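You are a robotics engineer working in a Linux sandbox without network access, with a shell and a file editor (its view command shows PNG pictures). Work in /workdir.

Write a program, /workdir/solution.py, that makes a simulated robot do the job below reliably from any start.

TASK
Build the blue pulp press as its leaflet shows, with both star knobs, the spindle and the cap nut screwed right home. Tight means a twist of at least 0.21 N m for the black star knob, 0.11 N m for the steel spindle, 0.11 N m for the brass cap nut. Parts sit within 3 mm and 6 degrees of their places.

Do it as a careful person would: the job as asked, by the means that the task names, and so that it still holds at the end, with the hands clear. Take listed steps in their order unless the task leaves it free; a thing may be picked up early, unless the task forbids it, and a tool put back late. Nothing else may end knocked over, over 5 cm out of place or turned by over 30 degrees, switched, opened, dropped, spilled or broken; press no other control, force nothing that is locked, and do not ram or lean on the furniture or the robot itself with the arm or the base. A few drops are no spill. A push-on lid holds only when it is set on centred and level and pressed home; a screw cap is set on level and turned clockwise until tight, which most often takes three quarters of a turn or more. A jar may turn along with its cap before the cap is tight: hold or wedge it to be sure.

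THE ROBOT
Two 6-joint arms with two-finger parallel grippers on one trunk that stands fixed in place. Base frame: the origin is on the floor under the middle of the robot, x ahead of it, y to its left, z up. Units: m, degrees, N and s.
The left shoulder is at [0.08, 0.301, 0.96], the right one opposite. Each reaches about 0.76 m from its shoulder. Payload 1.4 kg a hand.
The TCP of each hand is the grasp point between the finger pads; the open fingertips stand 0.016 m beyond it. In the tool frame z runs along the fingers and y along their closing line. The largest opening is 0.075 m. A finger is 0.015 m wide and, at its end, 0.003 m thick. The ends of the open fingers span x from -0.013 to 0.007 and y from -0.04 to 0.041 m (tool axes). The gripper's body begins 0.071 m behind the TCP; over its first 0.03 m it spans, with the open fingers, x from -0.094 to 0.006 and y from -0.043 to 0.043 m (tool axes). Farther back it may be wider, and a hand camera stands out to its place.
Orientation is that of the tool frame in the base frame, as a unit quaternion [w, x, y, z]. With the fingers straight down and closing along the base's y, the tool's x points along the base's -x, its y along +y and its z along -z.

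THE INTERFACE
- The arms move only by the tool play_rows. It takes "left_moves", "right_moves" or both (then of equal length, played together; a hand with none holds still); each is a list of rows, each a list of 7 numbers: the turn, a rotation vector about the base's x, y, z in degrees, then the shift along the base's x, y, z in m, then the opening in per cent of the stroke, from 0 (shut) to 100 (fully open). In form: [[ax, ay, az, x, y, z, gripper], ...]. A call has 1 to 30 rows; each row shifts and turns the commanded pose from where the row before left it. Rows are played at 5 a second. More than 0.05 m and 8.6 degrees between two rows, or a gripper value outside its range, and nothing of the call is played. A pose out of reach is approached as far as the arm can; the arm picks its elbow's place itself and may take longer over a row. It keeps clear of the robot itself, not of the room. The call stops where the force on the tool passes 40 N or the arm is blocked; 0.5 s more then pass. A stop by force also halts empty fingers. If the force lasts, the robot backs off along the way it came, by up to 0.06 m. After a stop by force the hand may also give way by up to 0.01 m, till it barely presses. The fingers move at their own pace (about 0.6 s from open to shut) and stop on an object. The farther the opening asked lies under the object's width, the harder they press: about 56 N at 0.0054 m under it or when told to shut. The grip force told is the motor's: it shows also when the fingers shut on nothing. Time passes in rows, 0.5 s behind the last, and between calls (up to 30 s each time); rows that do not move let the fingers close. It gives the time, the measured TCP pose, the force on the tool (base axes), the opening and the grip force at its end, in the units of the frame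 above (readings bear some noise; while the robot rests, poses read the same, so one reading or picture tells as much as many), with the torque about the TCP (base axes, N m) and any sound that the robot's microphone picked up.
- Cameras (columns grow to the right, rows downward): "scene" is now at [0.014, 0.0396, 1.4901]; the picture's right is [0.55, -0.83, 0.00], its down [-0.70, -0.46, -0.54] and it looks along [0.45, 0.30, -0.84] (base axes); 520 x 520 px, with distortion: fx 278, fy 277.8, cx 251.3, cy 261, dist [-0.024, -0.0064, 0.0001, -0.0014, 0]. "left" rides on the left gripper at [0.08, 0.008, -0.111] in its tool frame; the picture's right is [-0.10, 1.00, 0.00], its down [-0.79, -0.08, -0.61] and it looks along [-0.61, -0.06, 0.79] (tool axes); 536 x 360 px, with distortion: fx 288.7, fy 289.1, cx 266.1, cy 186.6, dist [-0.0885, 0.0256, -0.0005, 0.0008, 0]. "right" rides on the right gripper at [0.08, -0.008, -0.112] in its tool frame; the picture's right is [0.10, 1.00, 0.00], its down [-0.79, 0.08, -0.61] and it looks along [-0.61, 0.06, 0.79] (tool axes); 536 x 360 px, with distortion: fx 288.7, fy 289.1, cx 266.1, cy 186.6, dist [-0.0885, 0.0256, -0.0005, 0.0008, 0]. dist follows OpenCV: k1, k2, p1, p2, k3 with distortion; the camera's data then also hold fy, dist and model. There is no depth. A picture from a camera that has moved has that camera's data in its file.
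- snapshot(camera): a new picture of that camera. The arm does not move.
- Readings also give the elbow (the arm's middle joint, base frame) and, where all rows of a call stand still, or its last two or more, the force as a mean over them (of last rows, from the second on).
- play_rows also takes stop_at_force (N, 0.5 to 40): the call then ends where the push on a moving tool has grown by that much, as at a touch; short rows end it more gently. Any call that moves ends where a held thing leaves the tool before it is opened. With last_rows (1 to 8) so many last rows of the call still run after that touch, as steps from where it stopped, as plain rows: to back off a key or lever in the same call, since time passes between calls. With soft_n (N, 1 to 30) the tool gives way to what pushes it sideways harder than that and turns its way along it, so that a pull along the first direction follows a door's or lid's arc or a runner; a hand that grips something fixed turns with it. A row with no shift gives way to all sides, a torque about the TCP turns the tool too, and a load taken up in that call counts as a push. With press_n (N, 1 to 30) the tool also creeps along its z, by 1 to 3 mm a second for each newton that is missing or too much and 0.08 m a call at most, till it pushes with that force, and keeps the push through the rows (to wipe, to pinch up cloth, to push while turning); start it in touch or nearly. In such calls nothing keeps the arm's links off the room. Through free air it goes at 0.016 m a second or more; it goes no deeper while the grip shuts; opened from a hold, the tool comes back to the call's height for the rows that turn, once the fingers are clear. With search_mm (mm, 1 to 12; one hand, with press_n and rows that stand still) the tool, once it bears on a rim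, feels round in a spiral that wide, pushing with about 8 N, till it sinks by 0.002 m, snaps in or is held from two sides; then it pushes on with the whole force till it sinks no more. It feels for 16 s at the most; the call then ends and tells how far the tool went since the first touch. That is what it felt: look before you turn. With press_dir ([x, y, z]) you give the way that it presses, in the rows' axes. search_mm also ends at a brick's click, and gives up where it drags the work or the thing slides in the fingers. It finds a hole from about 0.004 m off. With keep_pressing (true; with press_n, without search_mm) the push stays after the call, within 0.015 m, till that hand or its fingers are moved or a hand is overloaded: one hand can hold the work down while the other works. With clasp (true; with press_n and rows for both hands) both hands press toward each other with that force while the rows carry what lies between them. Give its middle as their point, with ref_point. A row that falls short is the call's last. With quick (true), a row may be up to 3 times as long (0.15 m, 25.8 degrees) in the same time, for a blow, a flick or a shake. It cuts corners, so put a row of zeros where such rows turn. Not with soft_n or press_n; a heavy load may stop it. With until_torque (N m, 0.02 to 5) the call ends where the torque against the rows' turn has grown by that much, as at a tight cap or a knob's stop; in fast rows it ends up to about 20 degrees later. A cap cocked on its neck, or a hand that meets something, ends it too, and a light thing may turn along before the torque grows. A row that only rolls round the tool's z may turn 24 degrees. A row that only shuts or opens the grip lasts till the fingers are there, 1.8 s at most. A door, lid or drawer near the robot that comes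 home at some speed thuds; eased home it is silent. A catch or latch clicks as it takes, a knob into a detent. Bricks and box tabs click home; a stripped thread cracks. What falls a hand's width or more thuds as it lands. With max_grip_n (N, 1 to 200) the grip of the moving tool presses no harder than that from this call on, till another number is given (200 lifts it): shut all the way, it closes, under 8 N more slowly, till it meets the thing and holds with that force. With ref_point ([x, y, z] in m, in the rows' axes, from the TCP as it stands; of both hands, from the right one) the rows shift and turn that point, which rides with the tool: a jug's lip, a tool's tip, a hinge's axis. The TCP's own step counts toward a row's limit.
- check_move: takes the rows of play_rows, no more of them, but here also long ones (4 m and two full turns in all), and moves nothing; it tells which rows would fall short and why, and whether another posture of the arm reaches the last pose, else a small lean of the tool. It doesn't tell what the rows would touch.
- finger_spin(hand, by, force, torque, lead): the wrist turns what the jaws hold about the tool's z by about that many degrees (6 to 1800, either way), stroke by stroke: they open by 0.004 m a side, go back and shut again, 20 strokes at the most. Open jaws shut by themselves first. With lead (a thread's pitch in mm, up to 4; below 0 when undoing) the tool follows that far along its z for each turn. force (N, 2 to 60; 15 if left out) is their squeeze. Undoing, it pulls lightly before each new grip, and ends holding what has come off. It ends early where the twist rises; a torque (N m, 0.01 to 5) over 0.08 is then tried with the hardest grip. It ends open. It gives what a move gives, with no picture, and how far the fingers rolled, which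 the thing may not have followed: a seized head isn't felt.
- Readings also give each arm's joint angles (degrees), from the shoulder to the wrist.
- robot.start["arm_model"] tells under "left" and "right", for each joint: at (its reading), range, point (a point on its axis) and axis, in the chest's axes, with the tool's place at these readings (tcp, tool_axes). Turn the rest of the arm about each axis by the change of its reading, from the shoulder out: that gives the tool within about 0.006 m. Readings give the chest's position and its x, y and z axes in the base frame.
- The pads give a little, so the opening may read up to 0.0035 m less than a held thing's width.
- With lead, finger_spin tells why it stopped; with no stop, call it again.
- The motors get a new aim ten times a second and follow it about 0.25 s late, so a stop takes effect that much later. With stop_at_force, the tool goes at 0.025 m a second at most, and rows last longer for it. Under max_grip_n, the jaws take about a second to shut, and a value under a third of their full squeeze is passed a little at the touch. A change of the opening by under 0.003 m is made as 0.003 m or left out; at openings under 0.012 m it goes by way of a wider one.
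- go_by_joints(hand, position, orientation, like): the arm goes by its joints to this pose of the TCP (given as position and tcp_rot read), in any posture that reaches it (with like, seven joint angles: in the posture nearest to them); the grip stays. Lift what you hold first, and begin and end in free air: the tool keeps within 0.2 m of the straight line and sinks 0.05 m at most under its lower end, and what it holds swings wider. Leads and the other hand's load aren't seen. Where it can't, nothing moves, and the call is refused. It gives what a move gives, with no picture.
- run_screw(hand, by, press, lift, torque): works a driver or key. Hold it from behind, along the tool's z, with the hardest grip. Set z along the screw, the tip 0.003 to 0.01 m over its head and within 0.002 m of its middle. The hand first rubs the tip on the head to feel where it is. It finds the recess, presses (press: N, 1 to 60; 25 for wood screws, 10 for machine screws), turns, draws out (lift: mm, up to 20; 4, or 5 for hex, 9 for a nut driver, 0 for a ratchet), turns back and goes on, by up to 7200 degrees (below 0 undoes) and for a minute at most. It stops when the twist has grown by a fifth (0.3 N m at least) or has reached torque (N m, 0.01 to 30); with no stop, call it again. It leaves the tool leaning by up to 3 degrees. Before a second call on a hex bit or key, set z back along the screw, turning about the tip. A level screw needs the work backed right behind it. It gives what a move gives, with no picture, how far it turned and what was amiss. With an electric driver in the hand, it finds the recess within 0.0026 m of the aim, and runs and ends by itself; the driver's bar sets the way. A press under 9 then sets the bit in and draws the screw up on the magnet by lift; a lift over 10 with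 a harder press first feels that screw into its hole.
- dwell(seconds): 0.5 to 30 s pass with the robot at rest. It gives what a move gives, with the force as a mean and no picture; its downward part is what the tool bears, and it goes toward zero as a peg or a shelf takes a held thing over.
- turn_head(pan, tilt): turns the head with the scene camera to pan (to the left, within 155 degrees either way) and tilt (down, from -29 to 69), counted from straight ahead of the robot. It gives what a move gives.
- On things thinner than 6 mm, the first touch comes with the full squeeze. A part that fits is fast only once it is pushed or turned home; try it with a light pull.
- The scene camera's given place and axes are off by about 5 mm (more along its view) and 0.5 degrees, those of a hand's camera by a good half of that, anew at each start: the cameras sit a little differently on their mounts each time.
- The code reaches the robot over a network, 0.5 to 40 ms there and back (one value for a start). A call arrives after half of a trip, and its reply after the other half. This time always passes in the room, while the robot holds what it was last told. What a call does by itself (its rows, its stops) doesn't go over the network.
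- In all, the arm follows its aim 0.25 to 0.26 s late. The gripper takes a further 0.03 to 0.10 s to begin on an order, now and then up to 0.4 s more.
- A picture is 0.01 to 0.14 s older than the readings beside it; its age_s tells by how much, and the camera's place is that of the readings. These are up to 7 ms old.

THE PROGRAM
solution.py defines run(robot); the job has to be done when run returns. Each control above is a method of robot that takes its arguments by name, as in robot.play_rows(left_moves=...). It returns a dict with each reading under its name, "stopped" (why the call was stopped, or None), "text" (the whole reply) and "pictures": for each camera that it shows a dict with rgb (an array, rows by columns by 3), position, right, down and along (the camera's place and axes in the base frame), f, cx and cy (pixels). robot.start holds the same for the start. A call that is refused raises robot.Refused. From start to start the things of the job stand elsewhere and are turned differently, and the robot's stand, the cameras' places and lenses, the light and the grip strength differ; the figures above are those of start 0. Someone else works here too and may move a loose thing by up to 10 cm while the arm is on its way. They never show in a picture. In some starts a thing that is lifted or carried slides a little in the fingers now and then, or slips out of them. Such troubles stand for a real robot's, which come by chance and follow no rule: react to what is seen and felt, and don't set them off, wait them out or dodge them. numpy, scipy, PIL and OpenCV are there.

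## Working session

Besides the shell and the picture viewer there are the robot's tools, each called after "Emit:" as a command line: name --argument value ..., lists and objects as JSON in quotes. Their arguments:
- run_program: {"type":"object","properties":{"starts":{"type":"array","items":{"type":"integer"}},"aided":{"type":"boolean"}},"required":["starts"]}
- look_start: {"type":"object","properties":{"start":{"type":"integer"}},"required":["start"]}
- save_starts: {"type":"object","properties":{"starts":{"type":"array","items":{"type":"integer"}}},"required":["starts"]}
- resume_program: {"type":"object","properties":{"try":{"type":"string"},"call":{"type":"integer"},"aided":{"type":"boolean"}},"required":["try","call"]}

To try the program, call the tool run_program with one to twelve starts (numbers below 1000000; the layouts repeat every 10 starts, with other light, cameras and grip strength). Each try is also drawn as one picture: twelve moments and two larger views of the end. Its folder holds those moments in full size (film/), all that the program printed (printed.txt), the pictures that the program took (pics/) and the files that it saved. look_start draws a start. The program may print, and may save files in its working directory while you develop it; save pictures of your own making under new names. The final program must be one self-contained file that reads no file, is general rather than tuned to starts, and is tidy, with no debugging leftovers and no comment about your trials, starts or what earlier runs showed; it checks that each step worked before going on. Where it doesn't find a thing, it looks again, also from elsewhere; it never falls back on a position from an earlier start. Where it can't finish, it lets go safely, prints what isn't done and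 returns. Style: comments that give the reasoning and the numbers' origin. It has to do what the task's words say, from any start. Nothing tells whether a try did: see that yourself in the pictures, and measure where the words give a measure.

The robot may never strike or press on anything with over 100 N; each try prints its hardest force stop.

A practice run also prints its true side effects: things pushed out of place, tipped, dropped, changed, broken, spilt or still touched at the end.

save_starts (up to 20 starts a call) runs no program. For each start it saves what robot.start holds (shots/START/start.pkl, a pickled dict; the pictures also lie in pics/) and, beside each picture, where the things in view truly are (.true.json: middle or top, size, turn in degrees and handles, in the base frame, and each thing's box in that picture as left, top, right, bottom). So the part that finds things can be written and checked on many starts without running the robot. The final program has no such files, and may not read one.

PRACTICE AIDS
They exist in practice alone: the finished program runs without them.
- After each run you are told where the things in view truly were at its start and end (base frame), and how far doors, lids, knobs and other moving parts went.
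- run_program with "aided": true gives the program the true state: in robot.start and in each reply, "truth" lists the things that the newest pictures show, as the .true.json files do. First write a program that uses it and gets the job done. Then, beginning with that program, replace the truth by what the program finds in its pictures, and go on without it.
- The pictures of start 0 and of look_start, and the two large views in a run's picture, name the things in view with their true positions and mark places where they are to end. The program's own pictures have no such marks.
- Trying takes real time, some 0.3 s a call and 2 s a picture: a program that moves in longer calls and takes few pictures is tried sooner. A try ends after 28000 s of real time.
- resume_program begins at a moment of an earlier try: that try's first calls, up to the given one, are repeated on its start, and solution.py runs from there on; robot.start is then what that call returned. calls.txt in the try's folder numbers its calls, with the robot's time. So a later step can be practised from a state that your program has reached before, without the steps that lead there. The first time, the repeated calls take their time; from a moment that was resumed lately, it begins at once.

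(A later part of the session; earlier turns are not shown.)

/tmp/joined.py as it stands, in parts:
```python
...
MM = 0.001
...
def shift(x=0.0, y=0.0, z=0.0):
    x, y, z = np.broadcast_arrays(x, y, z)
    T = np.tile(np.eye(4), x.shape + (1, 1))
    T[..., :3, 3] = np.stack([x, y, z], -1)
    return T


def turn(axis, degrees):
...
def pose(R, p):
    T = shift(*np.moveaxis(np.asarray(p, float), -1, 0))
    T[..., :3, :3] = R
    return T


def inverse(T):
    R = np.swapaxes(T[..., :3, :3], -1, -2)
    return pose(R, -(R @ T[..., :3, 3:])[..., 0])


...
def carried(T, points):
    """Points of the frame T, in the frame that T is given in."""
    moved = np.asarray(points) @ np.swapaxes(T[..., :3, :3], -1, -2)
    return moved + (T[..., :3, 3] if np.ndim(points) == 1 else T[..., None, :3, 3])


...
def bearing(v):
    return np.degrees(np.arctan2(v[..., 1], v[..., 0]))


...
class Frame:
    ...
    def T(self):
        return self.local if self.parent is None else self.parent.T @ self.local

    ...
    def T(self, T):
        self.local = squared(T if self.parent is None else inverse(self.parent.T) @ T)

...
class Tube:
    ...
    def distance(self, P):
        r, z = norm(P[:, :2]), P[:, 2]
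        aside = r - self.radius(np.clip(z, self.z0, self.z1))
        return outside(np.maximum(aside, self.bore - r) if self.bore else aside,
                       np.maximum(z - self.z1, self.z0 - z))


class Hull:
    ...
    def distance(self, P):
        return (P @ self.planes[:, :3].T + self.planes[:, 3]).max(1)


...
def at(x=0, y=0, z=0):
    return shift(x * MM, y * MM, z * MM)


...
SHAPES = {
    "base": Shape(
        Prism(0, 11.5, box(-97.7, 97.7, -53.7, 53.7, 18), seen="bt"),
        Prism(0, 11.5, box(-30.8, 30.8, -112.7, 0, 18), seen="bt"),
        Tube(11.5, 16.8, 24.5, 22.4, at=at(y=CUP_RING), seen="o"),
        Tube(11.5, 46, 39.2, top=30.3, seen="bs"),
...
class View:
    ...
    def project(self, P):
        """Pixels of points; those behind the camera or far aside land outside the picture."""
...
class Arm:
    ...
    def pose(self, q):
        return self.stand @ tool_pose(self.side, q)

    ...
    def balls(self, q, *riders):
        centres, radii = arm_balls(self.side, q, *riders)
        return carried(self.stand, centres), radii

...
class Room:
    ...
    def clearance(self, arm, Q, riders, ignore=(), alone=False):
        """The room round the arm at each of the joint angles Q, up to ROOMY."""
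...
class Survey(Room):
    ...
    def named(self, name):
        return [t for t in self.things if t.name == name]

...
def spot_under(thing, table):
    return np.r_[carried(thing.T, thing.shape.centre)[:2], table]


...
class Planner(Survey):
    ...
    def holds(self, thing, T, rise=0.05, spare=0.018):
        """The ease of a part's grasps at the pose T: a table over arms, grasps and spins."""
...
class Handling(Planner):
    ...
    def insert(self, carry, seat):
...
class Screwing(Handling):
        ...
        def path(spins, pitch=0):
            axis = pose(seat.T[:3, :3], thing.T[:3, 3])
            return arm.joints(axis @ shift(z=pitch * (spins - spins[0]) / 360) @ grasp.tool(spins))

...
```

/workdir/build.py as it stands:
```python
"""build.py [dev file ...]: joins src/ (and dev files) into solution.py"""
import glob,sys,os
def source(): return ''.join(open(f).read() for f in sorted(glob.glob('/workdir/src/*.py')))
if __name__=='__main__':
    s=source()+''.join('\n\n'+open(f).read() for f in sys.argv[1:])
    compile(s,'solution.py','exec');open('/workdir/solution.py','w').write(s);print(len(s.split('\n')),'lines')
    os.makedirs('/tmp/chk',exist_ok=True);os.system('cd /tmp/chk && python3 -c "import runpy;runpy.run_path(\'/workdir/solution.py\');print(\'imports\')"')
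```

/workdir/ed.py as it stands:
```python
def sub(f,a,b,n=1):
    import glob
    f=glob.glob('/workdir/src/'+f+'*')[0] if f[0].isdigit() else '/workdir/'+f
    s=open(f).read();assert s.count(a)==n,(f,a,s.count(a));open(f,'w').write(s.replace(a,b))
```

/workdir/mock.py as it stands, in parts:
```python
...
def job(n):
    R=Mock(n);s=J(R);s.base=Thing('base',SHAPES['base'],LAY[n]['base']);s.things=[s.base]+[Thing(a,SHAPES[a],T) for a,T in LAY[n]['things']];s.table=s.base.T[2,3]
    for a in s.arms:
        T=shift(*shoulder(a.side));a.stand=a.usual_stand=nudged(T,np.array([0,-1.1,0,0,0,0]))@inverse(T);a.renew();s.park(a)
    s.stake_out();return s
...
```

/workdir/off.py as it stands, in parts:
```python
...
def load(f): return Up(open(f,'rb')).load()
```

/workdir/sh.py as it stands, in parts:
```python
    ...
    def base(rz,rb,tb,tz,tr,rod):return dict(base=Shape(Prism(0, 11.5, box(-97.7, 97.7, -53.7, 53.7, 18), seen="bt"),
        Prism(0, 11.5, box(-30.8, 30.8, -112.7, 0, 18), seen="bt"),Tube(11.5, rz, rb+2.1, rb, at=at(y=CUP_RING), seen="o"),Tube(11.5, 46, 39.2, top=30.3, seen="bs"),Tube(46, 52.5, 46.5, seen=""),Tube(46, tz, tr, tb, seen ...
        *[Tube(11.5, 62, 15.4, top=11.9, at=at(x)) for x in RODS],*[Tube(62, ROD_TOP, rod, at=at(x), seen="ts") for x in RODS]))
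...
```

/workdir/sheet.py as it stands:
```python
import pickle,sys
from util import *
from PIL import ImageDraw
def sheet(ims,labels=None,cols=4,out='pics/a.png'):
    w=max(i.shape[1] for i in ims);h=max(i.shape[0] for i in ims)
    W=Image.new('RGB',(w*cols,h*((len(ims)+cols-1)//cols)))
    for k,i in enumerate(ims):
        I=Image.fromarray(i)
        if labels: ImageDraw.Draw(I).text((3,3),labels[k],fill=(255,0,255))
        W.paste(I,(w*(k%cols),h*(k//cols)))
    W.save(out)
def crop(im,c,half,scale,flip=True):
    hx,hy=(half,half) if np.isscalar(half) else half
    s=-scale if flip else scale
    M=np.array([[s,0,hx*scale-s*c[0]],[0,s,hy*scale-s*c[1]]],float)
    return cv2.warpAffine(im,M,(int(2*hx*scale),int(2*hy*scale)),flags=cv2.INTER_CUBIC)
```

```bash
cd /workdir && cat mock.py && cat q3.py && cat lint.py
```

```text
"""mock.py layout...: runs the job on a kinematic stand-in (no pictures, no contacts)"""
from off import *
import solution as S, traceback
LAY=pickle.load(open('/workdir/lays.pkl','rb'))
class Stop(Exception):pass
class Mock:
    class Refused(Exception):pass
    def __init__(s,n):
        s.start=pickle.load(open(f'/workdir/shots/{n}/start.pkl','rb'));s.r=dict(s.start,stopped=None);s.t=0;s.calls=0;s.pics=0
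        s.cmd={};s.q={};s.width=0
        for k,side in SIDES.items():
            w,x,y,z=s.start[k+'_tcp_rot'];s.cmd[k]=pose(Rotation.from_quat([x,y,z,w]).as_matrix(),s.start[k+'_position']);s.q[k]=joints_for(side,s.cmd[k])
    def snapshot(s,camera): s.pics+=1;return s.start
    def go_by_joints(s,hand,position,orientation,like=None):
        w,x,y,z=orientation;s.cmd[hand]=pose(Rotation.from_quat([x,y,z,w]).as_matrix(),position);s.calls+=1;return dict(s.r)
    def play_rows(s,**k):
        s.calls+=1;s.r=dict(s.r,stopped=None)
        for nm,side in SIDES.items():
            rows=k.get(nm+'_moves') or []
            assert len(rows)<=30
            for row in rows:
                row=np.array(row);assert norm(row[:3])<=8.6 and norm(row[3:6])<=.05 and 0<=row[6]<=100
                s.cmd[nm]=nudged(s.cmd[nm],row[:6]);a=joints_for(side,s.cmd[nm])
                f=np.array([.45,.3+2.4*norm((s.cmd[nm][:3,3]-shoulder(side))[:2]),1,.8,.85,.8]);s.q[nm]=np.clip(s.q[nm],a-f,a+f);s.t+=.2
            if rows:
                s.t+=.5;T=tool_pose(side,s.q[nm]);x,y,z,w=Rotation.from_matrix(T[:3,:3]).as_quat()
                s.r[nm+'_tcp_rot']=[w,x,y,z];s.r[nm+'_position']=T[:3,3];s.r[nm+'_grip_width']=max(row[6]*.00075,s.width)if row[6]==0 else row[6]*.00075
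                s.r[nm+'_moment']=[0,0,.7 if len(rows)==3 and row[6]==0 else 0]
        return s.r
def fake_fit(views,subjects,things,freedom,*a): return {t:1 for t in subjects},{t:100 for t in subjects},{}
S.fit=fake_fit;S.hunt=lambda *a:None;S.slopes=lambda r:None
S.Survey.match_spindle=lambda s,*a:(9,s.named('spindle')[0]);S.Survey.find_again=lambda s,t:print('AGAIN',t.name,end=' | ')
S.print=lambda *a:None
class J(Job):
    def note(s,kind,*a):
        if kind in os.environ.get('K','plan,staging,strokes,mishap').split(','): print(kind[:3],*[round(x,2) if isinstance(x,float) else x for x in a if not isinstance(x,(View,Thing))],end=' | ')
    def recover(s,thing,seat):
        if s.setbacks>1:raise Mishap('x') if s.setbacks<0 else Stop()
        Job.recover(s,thing,seat)
    def surround(s,arm,thing,grasp,*a): s.robot.width=grasp.width-.001;return Job.surround(s,arm,thing,grasp,*a)
    def advance(s,thing,seat):
        if thing.name in os.environ.get('N',thing.name).split(','):
            try:return Job.advance(s,thing,seat)
            except (Mishap,Stop) as e:
                print('FAIL',thing.name,e)
                for a in s.arms:a.held=None
        thing.attach(s.base);thing.T=seat.T;return True
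    def rake(s,thing,arm,a,b): print('RAKE',thing.name,arm.joints(shift(*thing.T[:3,3])@a).round(),((a@TIP)[:3,3]*1e3).round(),(((b-a)@TIP)[:3,3]*1e3).round(),end=' | ');Job.rake(s,thing,arm,a,b)
def job(n):
    R=Mock(n);s=J(R);s.base=Thing('base',SHAPES['base'],LAY[n]['base']);s.things=[s.base]+[Thing(a,SHAPES[a],T) for a,T in LAY[n]['things']];s.table=s.base.T[2,3]
    for a in s.arms:
        T=shift(*shoulder(a.side));a.stand=a.usual_stand=nudged(T,np.array([0,-1.1,0,0,0,0]))@inverse(T);a.renew();s.park(a)
    s.stake_out();return s
if __name__=='__main__':
  for n in map(int,sys.argv[1:]):
    s=job(n);t0=time.time();print('layout',n)
    try:s.build();s.finish()
    except Exception:traceback.print_exc()
    print('  t',round(s.robot.t),'calls',s.robot.calls,'pics',s.robot.pics,'cpu',round(time.time()-t0))
from off import *
run,nid,ai,lo,hi=sys.argv[1],*map(int,sys.argv[2:6])
D=load(f'runs/{run}/calls.pkl');C=D['calls']
N=load(f'runs/{run}/my/%03d.pkl'%nid);arm=N['arms'][ai];a=arm.name
names=['up']*3+['fore%d'%i for i in range(8)]+['pitch%d'%i for i in range(3)]+['hand%d'%i for i in range(28)]+['fing']*200
for i in range(lo-1,hi):
    n,k,r=C[i]
    if a+'_position' not in r or n=='snapshot':continue
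    arm.read(r);P,R=arm.balls(arm.q,finger_balls(arm.opening));o=[]
    for t in N['things']:
        d=apart(t,P)-R;j=d.argmin()
        if d[j]<.02:o.append((t.name,names[j],round(d[j]*1e3,1),(carried(inverse(t.T),P[j])*1e3).round().tolist()))
    print(i+1,len(k.get(a+'_moves',[])),arm.q.round(1),o,r[a+'_ft_force'])
"""names that are used but never defined, and functions that are never used"""
import ast,builtins,sys,collections
src=open(sys.argv[1] if len(sys.argv)>1 else 'solution.py').read();t=ast.parse(src)
defd=set(dir(builtins));use=collections.Counter();fn=set()
for n in ast.walk(t):
    if isinstance(n,(ast.FunctionDef,ast.ClassDef)):defd.add(n.name);fn.add(n.name)
    if isinstance(n,ast.arg):defd.add(n.arg)
    if isinstance(n,ast.alias):defd.add((n.asname or n.name).split('.')[0])
    if isinstance(n,ast.ExceptHandler) and n.name:defd.add(n.name)
    if isinstance(n,ast.Name):
        if isinstance(n.ctx,ast.Store):defd.add(n.id);fn.add(n.id)
        else:use[n.id]+=1
    if isinstance(n,ast.Attribute) and isinstance(n.ctx,ast.Load):use[n.attr]+=1
names={n.id for n in ast.walk(t) if isinstance(n,ast.Name) and isinstance(n.ctx,ast.Load)}
print('undefined',names-defd);print('unused',sorted(f for f in fn if not use[f] and not f.startswith('_')))
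```

```bash
cd /workdir && cp -r src old/src_026 && cat off.py && cat sl.py && cat rk8.py && grep -h -n "rake\|hooked" runs/02[456]_start?2/dev.txt | head -60
```

```text
"""offline helpers: from off import *"""
import sys,types,pickle,json,glob,time,os
import build
_m=types.ModuleType('solution');sys.modules['solution']=_m
open('/tmp/joined.py','w').write(build.source())
exec(compile(build.source(),'/tmp/joined.py','exec'),_m.__dict__)
globals().update({k:v for k,v in _m.__dict__.items() if not k.startswith('__')})
from sheet import sheet,crop
np.set_printoptions(suppress=True,precision=2,linewidth=170)
class Still:
    def __init__(s,n): s.start=pickle.load(open(f'/workdir/shots/{n}/start.pkl','rb'))
    def snapshot(s,camera): return s.start
def true_things(T):
    out=[]
    for t in T:
        n=t['name'].split()[-1]
        if n not in SHAPES: continue
        c=np.array(t['centre']);Y=turn('z',t.get('yaw',0)+0.)
        if n=='spindle' and t.get('tilt',0)>30: P=shift(*c)@Y@turn('y',-t['tilt'])@at(z=-43)
        else:
            z=t['foot_top_z'][0] if 'foot_top_z' in t else c[2]-SHAPES[n].centre[2]
            P=shift(c[0],c[1],z)@Y@at(y={'base':29.5,'dish':14}.get(n,0))
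        out.append(Thing(n,SHAPES[n],P))
    return out
def shot_truth(n):
    th={}
    for c in ['scene','left','right']:
        for t in json.load(open(f'/workdir/shots/{n}/pics/000_{c}.true.json'))['things']: th[(t['name'],tuple(t['centre']))]=t
    return list(th.values())
def overlay(v,subjects,things,sc=2,gamma=0.75,box=None):
    im=cv2.resize((255*(v.rgb/255.)**gamma).astype(np.uint8),None,fx=sc,fy=sc,interpolation=cv2.INTER_CUBIC)
    for t in subjects:
        P,uv,n,sh=v.edges(t,things)
        if not len(P):continue
        d,w=v.match(uv,n,2)
        for p,ok in zip(uv,(abs(d)<1)&(w>0.1)):
            x,y=((p+.5)*sc-.5).round().astype(int);im[y:y+1+(sc>2),x:x+1+(sc>2)]=(0,255,0) if ok else (255,0,0)
    if box is not None:
        c=((v.project(box[0])+.5)*sc).astype(int);h=int(box[1]*sc);im=cv2.getRectSubPix(im,(2*h,2*h),(float(c[0]),float(c[1])))
    return im
import builtins;builtins.SOL=_m.__dict__
def _ss(s,d): s.__dict__.update(d);s.slope=slopes(s.rgb)
View.__setstate__=_ss
class Up(pickle.Unpickler):
    def persistent_load(s,k): return SHAPES[k[1:]] if k[0]=='S' else TRUNK if k=='T' else None
def load(f): return Up(open(f,'rb')).load()
from off import *
tot=0
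for f in sorted(glob.glob('runs/0[12]*/calls.pkl')):
    try:C=load(f)['calls']
    except Exception as e: continue
    for i,(n,k,r) in enumerate(C):
        tx=r.get('text','')
        if 'left the tool' in (r.get('stopped') or '') or 'thud' in tx:
            s='left' if 'left_moves' in k else 'right'
            print(f[5:17],i,(r.get('stopped') or '')[:70],'z',r[s+'_position'][2],'w',r[s+'_grip_width'],'before',C[i-1][2].get(s+'_grip_width'),[l[:60] for l in tx.split('\n') if 'thud' in l])
from off import *
import solution as S
D=load('runs/024_start59/log.pkl');s=D['s']
S.Room.note=lambda s,*a:print('  ',*[round(x,2) if isinstance(x,float) else x for x in a])
w=s.named('wheel')[0];print(w.T[:3,3],s.table,s.base.T[:3,3],[ (t.name,t.T[:3,3].round(3)) for t in s.things if norm(t.T[:3,3]-w.T[:3,3])<.15])
arm=s.arms[0];print('rods',carried(s.base.T,np.array([[-.075,0,0],[.075,0,0]])).round(3))
def show(s,thing):
    t0=time.time();h=s.holds(thing,thing.T).max();r=s.plan_rake(thing);print('\n',thing.name,'holds',round(h,2),'cpu',round(time.time()-t0,1))
    if r:
        arm,a,b=r;T=shift(*thing.T[:3,3])@a;c=spot_under(thing,s.table);H=turn('z',bearing(c-shoulder(arm.side)))[:3,:3]
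        print('   tip',(((T@TIP)[:3,3]-c)@H*1e3).round(),'pull',(((b-a)@TIP)[:3,3]@H*1e3).round(),'tilt',round(180-lean(T)),'x',T[:3,0],'q',arm.joints(T).round(),arm.joints(shift(*thing.T[:3,3])@b).round())
if __name__=='__main__': show(s,w)
19:[52] rake -60 0.0045 0.0000
27:[74] hooked [ 0.1 -1.7 -0.4  4.8  0.9 -2.1]
28:[75] raked [ 0.   1.8  0.6 -6.4  4.5 -6.9]
33:[91] rake -60 0.25 0.0000
34:[91] rake 60 0.11 0.0000
42:[111] hooked [ 0.1 -2.1  0.1  5.6  2.8  3.1]
43:[112] raked [-0.2  0.4 -0.1 -0.3 -0.4 -1.9]
19:[76] rake -60 0.11 0.0300 0.0000
20:[76] rake -40 0.0299 0.0300 0.0000
28:[95] hooked [ -0.6  -0.8  -0.9  -0.2  -1.6 -35. ]
29:[97] raked [-0.2  1.2  0.5 -3.4  3.3  1.4]
38:[144] rake -60 0.0025 0.0300 0.0000
41:[152] rake -60 0.0127 0.0300 0.0000
43:[160] rake -60 0.0190 0.0300 0.0000
45:[168] rake -60 0.0602 0.0300 0.0000
```

```bash
cd /workdir && cat src/10_shapes.py
```

```text
"""Builds the blue pulp press in the order of its leaflet.

Lengths are in m and angles in degrees, but shapes are drawn up in mm. A pose is a
4 x 4 matrix; most functions also take whole stacks of them.
"""
import collections
import contextlib
import copy
import functools
import itertools
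from typing import NamedTuple

import cv2
import numpy as np
from scipy.optimize import least_squares
from scipy.sparse.csgraph import dijkstra
from scipy.spatial import ConvexHull, cKDTree
from scipy.spatial.distance import cdist
from scipy.spatial.transform import Rotation

MM = 0.001


# ---------------------------------------------------------------------------- poses

def shift(x=0.0, y=0.0, z=0.0):
    x, y, z = np.broadcast_arrays(x, y, z)
    T = np.tile(np.eye(4), x.shape + (1, 1))
    T[..., :3, 3] = np.stack([x, y, z], -1)
    return T


def turn(axis, degrees):
    a = np.radians(degrees)
    i, j = {"x": (1, 2), "y": (2, 0), "z": (0, 1)}[axis]
    T = np.tile(np.eye(4), np.shape(a) + (1, 1))
    T[..., i, i] = T[..., j, j] = np.cos(a)
    T[..., j, i], T[..., i, j] = np.sin(a), -np.sin(a)
    return T


def pose(R, p):
    T = shift(*np.moveaxis(np.asarray(p, float), -1, 0))
    T[..., :3, :3] = R
    return T


def inverse(T):
    R = np.swapaxes(T[..., :3, :3], -1, -2)
    return pose(R, -(R @ T[..., :3, 3:])[..., 0])


def squared(T):
    """T with its axes at right angles again; rounding errors would grow with each update."""
    U, _, V = np.linalg.svd(T[:3, :3])
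    return pose(U @ V, T[:3, 3])


def carried(T, points):
    """Points of the frame T, in the frame that T is given in."""
    moved = np.asarray(points) @ np.swapaxes(T[..., :3, :3], -1, -2)
    return moved + (T[..., :3, 3] if np.ndim(points) == 1 else T[..., None, :3, 3])


def nudged(T, twist):
    """T turned about its own origin (twist[:3]) and shifted (twist[3:]), in outer axes."""
    R = Rotation.from_rotvec(twist[..., :3], degrees=True).as_matrix()
    return pose(R @ T[..., :3, :3], T[..., :3, 3] + twist[..., 3:])


def gap(A, B):
    """The twist that takes pose A to pose B."""
    R = B[..., :3, :3] @ np.swapaxes(A[..., :3, :3], -1, -2)
    return np.concatenate([Rotation.from_matrix(R).as_rotvec(degrees=True),
                           B[..., :3, 3] - A[..., :3, 3]], -1)


def norm(v):
    return np.sqrt(np.sum(np.square(v), -1))


def unit(v):
    return v / (norm(v)[..., None] + 1e-12)


def bearing(v):
    return np.degrees(np.arctan2(v[..., 1], v[..., 0]))


def wrapped(angle, period=360):
    return (angle + period / 2) % period - period / 2


def lean(T):
    """Angle between a pose's z and the vertical."""
    return np.degrees(np.arccos(np.clip(T[..., 2, 2], -1, 1)))


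def grid(*axes):
    return [a.ravel() for a in np.meshgrid(*axes, indexing="ij")]


class Frame:
    """A pose that may ride on another: a part on the press or in a hand, a hand's camera."""

    def __init__(self, local, parent=None):
        self.local, self.parent = local, parent

    @property
    def T(self):
        return self.local if self.parent is None else self.parent.T @ self.local

    @T.setter
    def T(self, T):
        self.local = squared(T if self.parent is None else inverse(self.parent.T) @ T)

    def attach(self, parent):
        T, self.parent = self.T, parent
        self.T = T

    def chain(self):
        return [self] + (self.parent.chain() if self.parent else [])


# --------------------------------------------------------------------------- solids
# One description of each thing serves for its edges in a picture, for what it hides
# and for the room that the arms have to leave it.

EDGE_STEP = 2 * MM      # about 3 px in a hand's close view: samples are near independent


def steps(length, least=2):
    """Evenly spread fractions along an edge."""
    n = max(least, int(length / EDGE_STEP))
    return (np.arange(n)[:, None] + 0.5) / n


class Tube:
    """A cylinder or cone about z. `seen` lists the edges worth matching: the rims at its
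    bottom and top, the bore's rims over and under, and the sides."""

    def __init__(self, z0, z1, r, bore=0, top=None, at=np.eye(4), seen="btous"):
        self.z0, self.z1, self.r0, self.bore = z0 * MM, z1 * MM, r * MM, bore * MM
        self.r1 = self.r0 if top is None else top * MM
        self.at, self.seen = at, seen

    def radius(self, z):
        return self.r0 + (self.r1 - self.r0) * (z - self.z0) / (self.z1 - self.z0)

    @staticmethod
    def ring(r, z):
        a = 2 * np.pi * steps(2 * np.pi * r, 12)
        c, s = np.cos(a), np.sin(a)
        return np.c_[r * c, r * s, z + 0 * a], np.c_[-s, c, 0 * a]

    def rims(self):
        for key, r, z in (("b", self.r0, self.z0), ("t", self.r1, self.z1),
                          ("o", self.bore, self.z1), ("u", self.bore, self.z0)):
            if key in self.seen and r > 0:
                yield self.ring(r, z)

    def skin(self):
        heights = np.linspace(self.z0, self.z1, 2 + int((self.z1 - self.z0) / (15 * MM)))
        return np.concatenate([self.ring(self.radius(z), z)[0][::4] for z in heights])

    def sides(self, eye):
        r, d = self.radius(eye[2]), norm(eye[:2])
        if "s" in self.seen and abs(r) < d:
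            for a in np.arctan2(eye[1], eye[0]) + np.array([-1, 1]) * np.arccos(r / d):
                u = np.array([np.cos(a), np.sin(a)])
                yield segment(np.r_[self.r0 * u, self.z0], np.r_[self.r1 * u, self.z1])

    def blocks(self, P, D, slack):
        """Whether the segments from P to P + D run through it, deeper than `slack`."""
        dz = np.where(np.abs(D[:, 2]) < 1e-9, 1e-9, D[:, 2])
        ends = (np.array([[self.z0 + slack], [self.z1 - slack]]) - P[:, 2]) / dz
        t0, t1 = np.maximum(ends.min(0), 0), np.minimum(ends.max(0), 1)
        p, d = P[:, :2], D[:, :2]
        nearest = np.clip(-(p * d).sum(1) / ((d * d).sum(1) + 1e-15), t0, t1)
        t = np.stack([t0, nearest, t1])
        r = norm(p + d * t[..., None])
        inside = (r < self.radius(P[:, 2] + t * dz) - slack).any(0)
        return (t1 > t0) & inside & (r.max(0) > (self.bore + slack if self.bore else -1))

    def distance(self, P):
        r, z = norm(P[:, :2]), P[:, 2]
        aside = r - self.radius(np.clip(z, self.z0, self.z1))
        return outside(np.maximum(aside, self.bore - r) if self.bore else aside,
                       np.maximum(z - self.z1, self.z0 - z))


class Hull:
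    """The convex body round some points, with no edges to match."""

    def __init__(self, corners, at=np.eye(4)):
        self.corners, self.at = np.array(corners) * MM, at
        self.planes = np.unique(ConvexHull(self.corners).equations.round(9), axis=0)

    def rims(self):
        return ()

    def sides(self, eye):
        return ()

    def skin(self):
        return self.corners

    def blocks(self, P, D, slack):
        rate = D @ self.planes[:, :3].T
        rate[np.abs(rate) < 1e-9] = 1e-9
        t = -(P @ self.planes[:, :3].T + self.planes[:, 3] + slack) / rate
        return np.where(rate < 0, t, 0).max(1) < np.where(rate > 0, t, 1).min(1).clip(None, 1)

    def distance(self, P):
        return (P @ self.planes[:, :3].T + self.planes[:, 3]).max(1)


class Prism(Hull):
    """A convex outline drawn up along z."""

    def __init__(self, z0, z1, outline, at=np.eye(4), seen="bts"):
        super().__init__([(x, y, z) for z in (z0, z1) for x, y in outline], at)
        self.loops, self.seen = self.corners.reshape(2, -1, 3), seen

    def rims(self):
        for key, loop in zip("bt", self.loops):
            if key in self.seen:
                sides = np.roll(loop, -1, 0) - loop
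                run = np.r_[0, np.cumsum(norm(sides))]
                along = steps(run[-1])[:, 0] * run[-1]
                i = np.searchsorted(run, along) - 1
                yield loop[i] + unit(sides[i]) * (along - run[i])[:, None], unit(sides[i])

    def sides(self, eye):
        if "s" in self.seen:
            low, high = self.loops
            a = wrapped(bearing(low - eye) - bearing(low.mean(0) - eye))
            for i in (a.argmin(), a.argmax()):
                yield segment(low[i], high[i])

    def skin(self):
        return np.concatenate([self.corners] + [P[::5] for P, _ in self.rims()])


class Outline(Hull):
    """A line of edges that hides nothing."""

    def __init__(self, corners, at=np.eye(4)):
        self.corners, self.at = np.array(corners) * MM, at

    def rims(self):
        return [segment(a, b) for a, b in zip(self.corners, self.corners[1:])]

    def blocks(self, P, D, slack):
        return np.zeros(len(P), bool)

    def distance(self, P):
        return np.ones(len(P))


def segment(a, b):
    t = steps(norm(b - a))
    return a + t * (b - a), np.tile(unit(b - a), (len(t), 1))


def outside(a, b):
    """Distance from a body, given the distances across it and along it."""
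    return np.where((a > 0) & (b > 0), np.hypot(a, b), np.maximum(a, b))


def rounded(centres, r):
    """Outline round circles of radius r whose centres are listed anticlockwise."""
    c = np.array(centres, float)
    facing = bearing(np.roll(c, -1, 0) - c) - 90
    points = []
    for centre, start, end in zip(c, np.roll(facing, 1), facing):
        a = np.radians(start + np.linspace(0, (end - start) % 360, 5))
        points += list(centre + r * np.c_[np.cos(a), np.sin(a)])
    return points


def box(x0, x1, y0, y1, r=0):
    corners = [(x1 - r, y0 + r), (x1 - r, y1 - r), (x0 + r, y1 - r), (x0 + r, y0 + r)]
    return rounded(corners, r) if r else corners


def at(x=0, y=0, z=0):
    return shift(x * MM, y * MM, z * MM)


class Shape:
    """Solids that make up one rigid thing."""

    def __init__(self, *solids):
        self.solids = [(s, inverse(s.at)) for s in solids]
        self.skin = np.concatenate([carried(s.at, s.skin()) for s in solids])
        self.centre = (self.skin.min(0) + self.skin.max(0)) / 2
        self.radius = norm(self.skin - self.centre).max()
        self.rims = [(np.zeros((0, 3)),) * 2]
        for s in solids:
            middle = s.skin().mean(0)[2]
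            for P, tangent in s.rims():
                # Where a rim only runs through a neighbouring solid there is no edge.
                probe = carried(s.at, P + [0, 0, MM] * np.sign(middle - P[:, 2:]))
                open_ = np.ones(len(P), bool)
                for other, back in self.solids:
                    if other is not s:
                        open_ &= other.distance(carried(back, probe)) > -0.1 * MM
                self.rims.append((carried(s.at, P[open_]), tangent[open_] @ s.at[:3, :3].T))

    def edges(self, eye):
        """Points on its edges as seen from `eye`, and the edges' directions there."""
        found = self.rims + [(carried(s.at, P), tangent @ s.at[:3, :3].T)
                             for s, back in self.solids for P, tangent in s.sides(carried(back, eye))]
        return [np.concatenate(a) for a in zip(*found)]

    def hides(self, P, eye):
        hidden = np.zeros(len(P), bool)
        near = np.flatnonzero(passing(P, eye, self.centre[None])[:, 0] < self.radius + MM)
        for s, back in self.solids if len(near) else ():
            Q = carried(back, P[near])
            hidden[near] |= s.blocks(Q, carried(back, eye) - Q, 0.3 * MM)
        return hidden

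    def distance(self, P):
        return np.min([s.distance(carried(back, P)) for s, back in self.solids], 0)


def passing(P, eye, centres):
    """How near the lines of sight from `eye` to the points P pass the centres."""
    D, C = P - eye, centres - eye
    along, length = D @ C.T, (D * D).sum(1)[:, None] + 1e-12
    t = np.clip(along / length, 0, 1)
    return np.sqrt(np.maximum((C * C).sum(1) - 2 * t * along + t * t * length, 0))


class Thing(Frame):
    def __init__(self, name, shape, T, parent=None):
        super().__init__(T, parent)
        self.name, self.shape = name, shape

    def hides(self, P, eye):
        back = inverse(self.T)
        return self.shape.hides(carried(back, P), carried(back, eye))
```

```bash
cd /workdir && cat > hm.py <<'EOF'
"""map holds(spindle) over positions in layout 2"""
from mock import *
s=job(2);sp=s.named('spindle')[0]
print([(t.name,t.T[:3,3].round(3).tolist(),round(bearing(t.T[:3,0]))) for t in s.things])
T0=sp.T;print(spot_under(sp,s.table),bearing(T0[:3,2]))
for yaw in (0,-30,30):
  print('yaw',yaw,'cols dy',np.arange(.02,-.17,-.02).round(2))
  c=spot_under(sp,s.table)
  for dx in np.arange(0,-.11,-.02):
    print('%5.2f'%dx,' '.join('%4.2f'%s.holds(sp,shift(*c)@shift(dx,dy)@turn('z',yaw)@shift(*-c)@T0).max() for dy in np.arange(.02,-.17,-.02)))
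EOF
time python3 hm.py; ls runs/026_start82/pics | head -30
```

```text
[('base', [0.561, -0.067, 0.738], -89), ('leaflet', [0.76, 0.007, 0.738], -79), ('yoke', [0.397, -0.187, 0.738], -82), ('holder', [0.558, -0.228, 0.738], -89), ('ram', [0.627, 0.135, 0.738], -89), ('wheel', [0.427, -0.383, 0.738], -89), ('knob', [0.54, -0.293, 0.738], -73), ('knob', [0.479, -0.291, 0.738], -45), ('nut', [0.615, -0.362, 0.738], -89), ('dish', [0.408, 0.138, 0.738], -177), ('basket', [0.512, 0.139, 0.738], -89), ('disc', [0.368, -0.002, 0.738], -89), ('cup', [0.53, 0.234, 0.738], -89), ('pillar', [0.619, -0.316, 0.738], -89), ('pillar', [0.538, -0.422, 0.738], -89), ('spindle', [0.769, -0.05, 0.753], -21)]
[ 0.74 -0.08  0.74] -129.95141812393803
yaw 0 cols dy [ 0.02  0.   -0.02 -0.04 -0.06 -0.08 -0.1  -0.12 -0.14 -0.16]
 0.00 0.00 0.00 0.00 0.18 0.40 0.29 0.00 0.00 0.15 0.34
-0.02 0.00 0.00 0.00 0.16 0.43 0.33 0.17 0.05 0.03 0.45
-0.04 0.08 0.00 0.03 0.37 0.48 0.48 0.47 0.48 0.44 0.48
-0.06 0.24 0.17 0.39 0.48 0.65 0.92 0.66 0.40 0.38 0.50
-0.08 0.00 0.00 0.27 0.57 0.68 0.68 0.72 0.65 0.02 0.26
-0.10 0.00 0.00 0.00 0.17 0.17 0.33 0.97 0.70 0.00 0.00
yaw -30 cols dy [ 0.02  0.   -0.02 -0.04 -0.06 -0.08 -0.1  -0.12 -0.14 -0.16]
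 0.00 0.00 0.00 0.00 0.24 0.23 0.00 0.38 0.44 0.61 0.40
-0.02 0.00 0.00 0.12 0.29 0.39 0.23 0.42 0.62 0.65 0.49
-0.04 0.00 0.00 0.47 0.49 0.78 0.49 0.52 0.66 0.66 0.66
-0.06 0.00 0.37 0.41 0.48 0.65 0.92 0.97 0.97 0.97 0.94
-0.08 0.12 0.29 0.43 0.49 0.66 0.90 0.99 0.99 0.99 0.18
-0.10 0.00 0.00 0.00 0.24 0.52 0.65 0.31 0.70 0.01 0.00
yaw 30 cols dy [ 0.02  0.   -0.02 -0.04 -0.06 -0.08 -0.1  -0.12 -0.14 -0.16]
 0.00 0.14 0.23 0.28 0.29 0.31 0.33 0.33 0.35 0.70 0.35
-0.02 0.20 0.25 0.29 0.31 0.33 0.33 0.32 0.43 0.57 0.66
-0.04 0.22 0.32 0.34 0.38 0.29 0.23 0.40 0.86 0.86 0.86
-0.06 0.19 0.41 0.43 0.33 0.20 0.19 0.42 0.72 0.86 0.88
-0.08 0.00 0.21 0.25 0.25 0.18 0.01 0.00 0.24 0.42 0.88
-0.10 0.00 0.00 0.10 0.00 0.00 0.12 0.02 0.00 0.00 0.12
000_left.json
000_left.png
000_right.json
000_right.png
000_scene.json
000_scene.png
006_scene.json
006_scene.png
010_left.json
010_left.png
013_left.json
013_left.png
017_left.json
017_left.png
021_left.json
021_left.png
025_left.json
025_left.png
030_left.json
030_left.png
036_right.json
036_right.png
041_right.json
041_right.png
047_right.json
047_right.png
052_right.json
052_right.png
056_right.json
056_right.png
real	0m8.739s
user	0m9.310s
sys	0m0.290s
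```

```bash
cd /workdir && sed -n 1,60p runs/026_start82/dev.txt | cut -c1-330; cat > sp9.py <<'EOF'
from off import *
for f in sorted(glob.glob('runs/02[456]_*/log.pkl')):
    D=load(f);s=D['s'];T=D['truth']
    sp=s.named('spindle')
    t=[t for t in T if t['name'].endswith('spindle')];b=[t for t in T if t['name'].endswith('base')]
    if not sp or not t: print(f,'none');continue
    t=t[0];b=b[0];TB=shift(*b['centre'][:2],.74)@turn('z',b['yaw']+0.)@at(y=29.5)
    c=carried(s.base.T@inverse(TB),np.array(t['centre']));e=carried(sp[0].T,sp[0].shape.centre)
    print(f[5:16],c.round(3),((e-c)*1e3).round(1))
EOF
python3 sp9.py
```

```text
start 82 /workdir/runs/026_start82
[64] spot yoke 0 0.79 0 0.24 0 0.22 0 0.0554
[64] spot holder 0 0.91 0 0.33 0 0.37 0 0.42
[64] spot ram 0 0.89 0 0.22 0 0.13 0 0.0141
[64] spot wheel 0 0.72 0 0.21 0 0.13 0 0.11
[64] spot knob 0 0.61 0 0.69 0 0.15 0 0.15
[64] spot knob 0 0.61 0 0.19 0 0.15 0 0.11
[64] spot nut 0 0.75 0 0.22 0 0.67 0 0.34
[64] spot dish 0 0.58 0 0.14 0 0.16 0 0.12
[64] spot basket 0 0.63 0 0.15 0 0.0467 0 0.13
[64] spot disc 0 0.86 0 0.13 0 0.17 0 0.20
[64] spot cup 0 0.78 0 0.24 0 0.24 0 0.13
[64] spot pillar 0 0.81 0 0.66 0 0.23 0 0.0939
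[64] spot pillar 0 0.66 0 0.23 0 0.0939 0 0.0859
[64] glints 18.90 18.90 19.00 7.80 8.50 5.50 6.60 19.00 -12.40
[76] spindle #1 17.37
== checkpoint survey 76 t 164.0 wall 392 cpu 73 MB 384
[('base', [0.563, -0.068, 0.735]), ('leaflet', [0.763, 0.004, 0.735]), ('yoke', [0.399, -0.188, 0.735]), ('holder', [0.56, -0.229, 0.735]), ('ram', [0.63, 0.135, 0.735]), ('wheel', [0.429, -0.385, 0.735]), ('knob', [0.481, -0.293, 0.735]), ('knob', [0.542, -0.294, 0.735]), ('nut', [0.617, -0.364, 0.735]), ('dish', [0.411, 0.137,
[76] rake -60 0.11 0.0300 0.0000
[76] rake -40 0.0299 0.0300 0.0000
[82] lying #2 8.33 1.00 [-0.   0.  -4.   5.7 -4.4  0. ]
   true [([0.74, -0.087, 0.754], 140.0, 90)]
   trim [[4.4,-3.5,-3.8 3.6,-1.2,-1.2 0.4,0.7,-2.9]] rot [-0.3  1.2  2.2]
[86] lying #3 8.59 1.00 [-0.   0.   0.   0.5 -0.4  0. ]
   true [([0.74, -0.087, 0.754], 140.0, 90)]
   trim [[0.5,0.2,-3.7 0.4,0.2,-2.9]] rot [-0.3  1.1  2.2]
   trim [[6.1,2.1,17.7 -11.9,-0.8,-41.9 4.9,1.2,13.9 6.4,1.2,16.9 3.5,0.7,1.6]] rot [ 0.3 -4.7 -0.3]
[95] hooked [ -0.6  -0.8  -0.9  -0.2  -1.6 -35. ]
[97] raked [-0.2  1.2  0.5 -3.4  3.3  1.4]
[109] glints 7.60 5.80 6.80 7.60 6.20 -4.00 7.50 -7.20 -2.00 -5.00 2.60
[122] spindle #4 14.79
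[125] spindle #5 -5.60
[128] spindle #6 -5.23
[132] spindle #7 0.98
[144] spindle #8 5.84
[144] again #9 True
   truth [([0.734, -0.08, 0.754], 118.0, 90)] believed [0.737, -0.076, 0.749]
[144] rake -60 0.0025 0.0300 0.0000
   ! play_rows stopped in row 6 (right hand): the arm was blocked; the commanded pose is now the measured one [] None [([-0.01, -0.05, -0.01], [2.6, 0.3, -0.1])]
[151] mishap the right arm stopped in row 6 (right hand): the arm was blocked; the commanded pose is now the measured one
[152] rake -60 0.0127 0.0300 0.0000
[159] mishap the right arm was hindered
[160] rake -60 0.0190 0.0300 0.0000
[167] mishap the right arm was hindered
[168] rake -60 0.0602 0.0300 0.0000
[175] mishap the right arm was hindered
[176] plan cup 0.96 0 35 127.50 82.50 True
[182] eye #10 0.76 1.00
[184] eye #11 0.75 1.00
   trim [[-0.3,-0.2,-1.5]] rot [0.1 0.7 0.3]
   trim [[0.9,-0.4,-1.1]] rot [ 0.1 -0.2 -0.1]
[188] grip [-0.1  0.2  0.1 -1.   0.4  1.8] 0.0451
[190] hold #12 0.71 0.70 0.61 [-0.   0.2  0.  -0.1  0.2 -0.3] inhand [0.4 0.2 9.4] 35.00
[195] hold #13 0.83 0.80 0.70 [ 0.1 -0.2 -0.1  0.5 -0.1 -0.9] inhand [1.  0.2 8.5] 34.80
[200] sight #14 0.24 0.78 inhand [1.1 0.2 8.4] 34.90
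[200] mishap the press is not where it was
[207] hold #15 0.86 0.83 0.74 [ 0.   0.1 -0.   0.  -0.   0.1] inhand [1.1 0.2 8.5] 34.90
[207] staging -1 0.50 0.92
[207] plan cup 0.77 0 35 127.50 285.00 False
   trim [[0.2,-0.8,0.6]] rot [-0.2 -0.1 -0.1]
024_start50 [0.57 0.36 0.75] [ 0.   0.7 -0.6]
024_start51 [ 0.61 -0.27  0.75] [ 2.9 -0.4 -0.6]
024_start52 [ 0.74 -0.08  0.75] [-0.1 -0.2  0.4]
024_start53 [ 0.53 -0.23  0.75] [ 0.8 -1.3 -0.1]
024_start54 [ 0.64 -0.24  0.75] [ 1.9 -1.  -0.6]
024_start55 [ 0.63 -0.22  0.75] [ 2.1 -1.  -0.6]
024_start56 [ 0.64 -0.05  0.75] [ 2.1 -1.6 -0.6]
024_start57 [ 0.62 -0.12  0.75] [ 1.7 -0.5 -0.6]
024_start58 [ 0.67 -0.28  0.75] [ 3.6  0.3 -0.6]
024_start59 [0.56 0.19 0.75] [-1.1 -0.   0.4]
025_start65 [ 0.63 -0.22  0.75] [ 1.3 -0.2 -0.6]
025_start68 [ 0.67 -0.28  0.75] [ 2.8  0.3 -0.6]
026_start80 [0.57 0.36 0.75] [ 0.1  0.4 -0.6]
026_start81 [ 0.62 -0.27  0.75] [ 1.8 -0.9 -0.6]
026_start82 [ 0.74 -0.08  0.75] [-1.4  0.5  0.4]
026_start83 [ 0.53 -0.23  0.76] [ 0.3 -1.  -0.1]
026_start84 [ 0.64 -0.24  0.75] [ 1.6 -0.5 -0.6]
026_start85 [ 0.64 -0.22  0.75] [ 1.6 -0.7 -0.6]
026_start86 [ 0.64 -0.05  0.75] [ 2.4 -1.  -0.6]
026_start87 [ 0.62 -0.12  0.75] [ 2.  -0.  -0.6]
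026_start88 [ 0.67 -0.28  0.75] [ 3.  -0.7 -0.6]
026_start89 [0.56 0.2  0.75] [-0.7  0.6  0.4]
```

```bash
cd /workdir && cat > /tmp/e1.py <<'EOF'
import sys;sys.path.insert(0,'/workdir')
from ed import sub
import re
# ---- route: floor and obstacles apart, ball by ball
sub('60','''    def clearance(self, arm, Q, riders, ignore=(), alone=False):
        """The room round the arm at each of the joint angles Q, up to ROOMY."""
        centres, radii = arm.balls(Q, riders)
        P, r = centres.reshape(-1, 3), np.tile(radii, len(Q))
        room = np.minimum(P[:, 2] - self.table - self.floor - r, ROOMY)
''','''    def clearance(self, *args, **options):
        return self.rooms(*args, **options).min((1, 2))

    def rooms(self, arm, Q, riders, ignore=(), alone=False):
        """At each of the joint angles Q, the room of each of the arm's balls, up to ROOMY:
        over the floor, and to all else."""
        centres, radii = arm.balls(Q, riders)
        P, r = centres.reshape(-1, 3), np.tile(radii, len(Q))
        over_floor, room = np.minimum(P[:, 2] - self.table - r - [[self.floor], [LOWEST_FLOOR]], ROOMY)
''')
sub('60','''        return room.reshape(len(Q), len(radii)).min(1)
''','''        return np.stack([over_floor, room], 1).reshape(len(Q), len(radii), 2)
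''')
sub('60','''ROOMY = 0.025 ''','''LOWEST_FLOOR = -4 * MM      # the table's height is known better than any thing's place
ROOMY = 0.025 ''')
sub('70','''        # The table's height is known better than any thing's place, hence the 4 mm.
        self.floor = -4 * MM
''','''        self.floor = LOWEST_FLOOR
''')
sub('60','''        tight = self.clearance(arm, ends, riders)

        def clear(Q):
            # Near an end in a tight spot, the room has only to grow with the distance.
            away = cdist(arm.pose(Q)[:, :3, 3], tips)
            need = np.minimum((tight - 3 * MM + 12 * roomy * np.maximum(away - 0.03, 0)).min(1), roomy - MM)
            return self.clearance(arm, Q, riders) >= need
''','''        # Near an end in a tight spot, the room has only to grow with the distance. But nothing
        # may come closer than 3 mm that is not so close already.
        tight = self.rooms(arm, ends, riders)
        tight = np.minimum(tight, np.maximum(tight.min(1, keepdims=True), 6 * MM)) - 3 * MM

        def clear(Q):
            growth = 12 * roomy * np.maximum(cdist(arm.pose(Q)[:, :3, 3], tips) - 0.03, 0)
            need = np.minimum((tight + growth[..., None, None]).min(1), roomy - MM)
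            return (self.rooms(arm, Q, riders) >= need).all((1, 2))
''')
sub('60','if tight[1] < -2 * MM:','if tight[1].min() < -5 * MM:')
EOF
python3 /tmp/e1.py; cat > tab.py <<'EOF'
from off import *
import json
for n in range(10):
    j=json.load(open(f'shots/{n}/pics/000_scene.true.json'))
    print(n,[k for k in j if k!='things'],[(t['name'],t.get('centre'),t.get('size')) for t in j['things'] if t['name'].split()[-1] not in SHAPES])
EOF
python3 tab.py | cut -c1-400
```

```text
0 ['time_s'] [('pink bottle', [0.153, 0.662, 0.78], [0.04, 0.04, 0.08])]
1 ['time_s'] [('orange bottle', [0.382, 0.26, 0.78], [0.04, 0.04, 0.08])]
2 ['time_s'] [('green bottle', [0.396, 0.374, 0.78], [0.04, 0.04, 0.08]), ('orange bottle', [0.432, 0.31, 0.78], [0.04, 0.04, 0.08]), ('purple bottle', [0.468, 0.374, 0.78], [0.04, 0.04, 0.08])]
3 ['time_s'] [('green bottle', [0.346, 0.374, 0.78], [0.04, 0.04, 0.08]), ('orange bottle', [0.382, 0.31, 0.78], [0.04, 0.04, 0.08]), ('purple bottle', [0.418, 0.374, 0.78], [0.04, 0.04, 0.08])]
4 ['time_s'] [('green bottle', [0.346, 0.424, 0.78], [0.04, 0.04, 0.08]), ('orange bottle', [0.382, 0.36, 0.78], [0.04, 0.04, 0.08]), ('purple bottle', [0.418, 0.424, 0.78], [0.04, 0.04, 0.08]), ('brown carton right bottom flap', [0.368, 0.55, 0.744], None)]
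5 ['time_s'] [('orange bottle', [0.382, 0.36, 0.78], [0.04, 0.04, 0.08])]
6 ['time_s'] [('orange bottle', [0.382, 0.51, 0.78], [0.04, 0.04, 0.08])]
7 ['time_s'] [('orange bottle', [0.382, 0.41, 0.78], [0.04, 0.04, 0.08]), ('yellow bottle', [0.454, 0.41, 0.78], [0.04, 0.04, 0.08])]
8 ['time_s'] [('green bottle', [0.396, 0.324, 0.78], [0.04, 0.04, 0.08]), ('brown carton back bottom flap', [0.414, 0.48, 0.751], None), ('purple bottle', [0.468, 0.324, 0.78], [0.04, 0.04, 0.08]), ('orange bottle', [0.432, 0.26, 0.78], [0.04, 0.04, 0.08])]
9 ['time_s'] [('pink bottle', [0.223, 0.591, 0.78], [0.04, 0.04, 0.08]), ('green bottle', [0.051, 0.509, 0.78], [0.04, 0.04, 0.08])]
```

```bash
cd /workdir && cat > tab2.py <<'EOF'
from off import *
ims=[]
for n in (80,82,85,87,88,89):
    D=load(f'runs/026_start{n}/log.pkl');s=D['s'];v=D['V'][0]
    im=cv2.resize(v.rgb,None,fx=1,fy=1).copy()
    for p in s.bench[::7]:
        x,y=v.project(p).round().astype(int)
        if 0<=x<520 and 0<=y<520: im[y,x]=(255,0,0)
    for X in (.2,.3):
      for Y in np.arange(-.7,.7,.02):
        x,y=v.project(np.array([X,Y,s.table])).round().astype(int)
        if 0<=x<519 and 0<=y<519: im[y:y+2,x:x+2]=(0,255,0)
    ims.append(im);print(n,s.bench.min(0),s.bench.max(0))
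cv2.imwrite('/tmp/t.png',np.vstack([np.hstack(ims[:3]),np.hstack(ims[3:])])[:,:,::-1])
EOF
python3 tab2.py
```

```text
80 [0.16 0.08 0.73] [0.65 0.58 0.73]
82 [ 0.37 -0.42  0.73] [0.76 0.22 0.73]
85 [ 0.34 -0.37  0.73] [0.64 0.28 0.73]
87 [ 0.34 -0.33  0.73] [0.66 0.3  0.73]
88 [ 0.37 -0.46  0.74] [0.71 0.17 0.74]
89 [0.29 0.05 0.73] [0.78 0.57 0.73]
```

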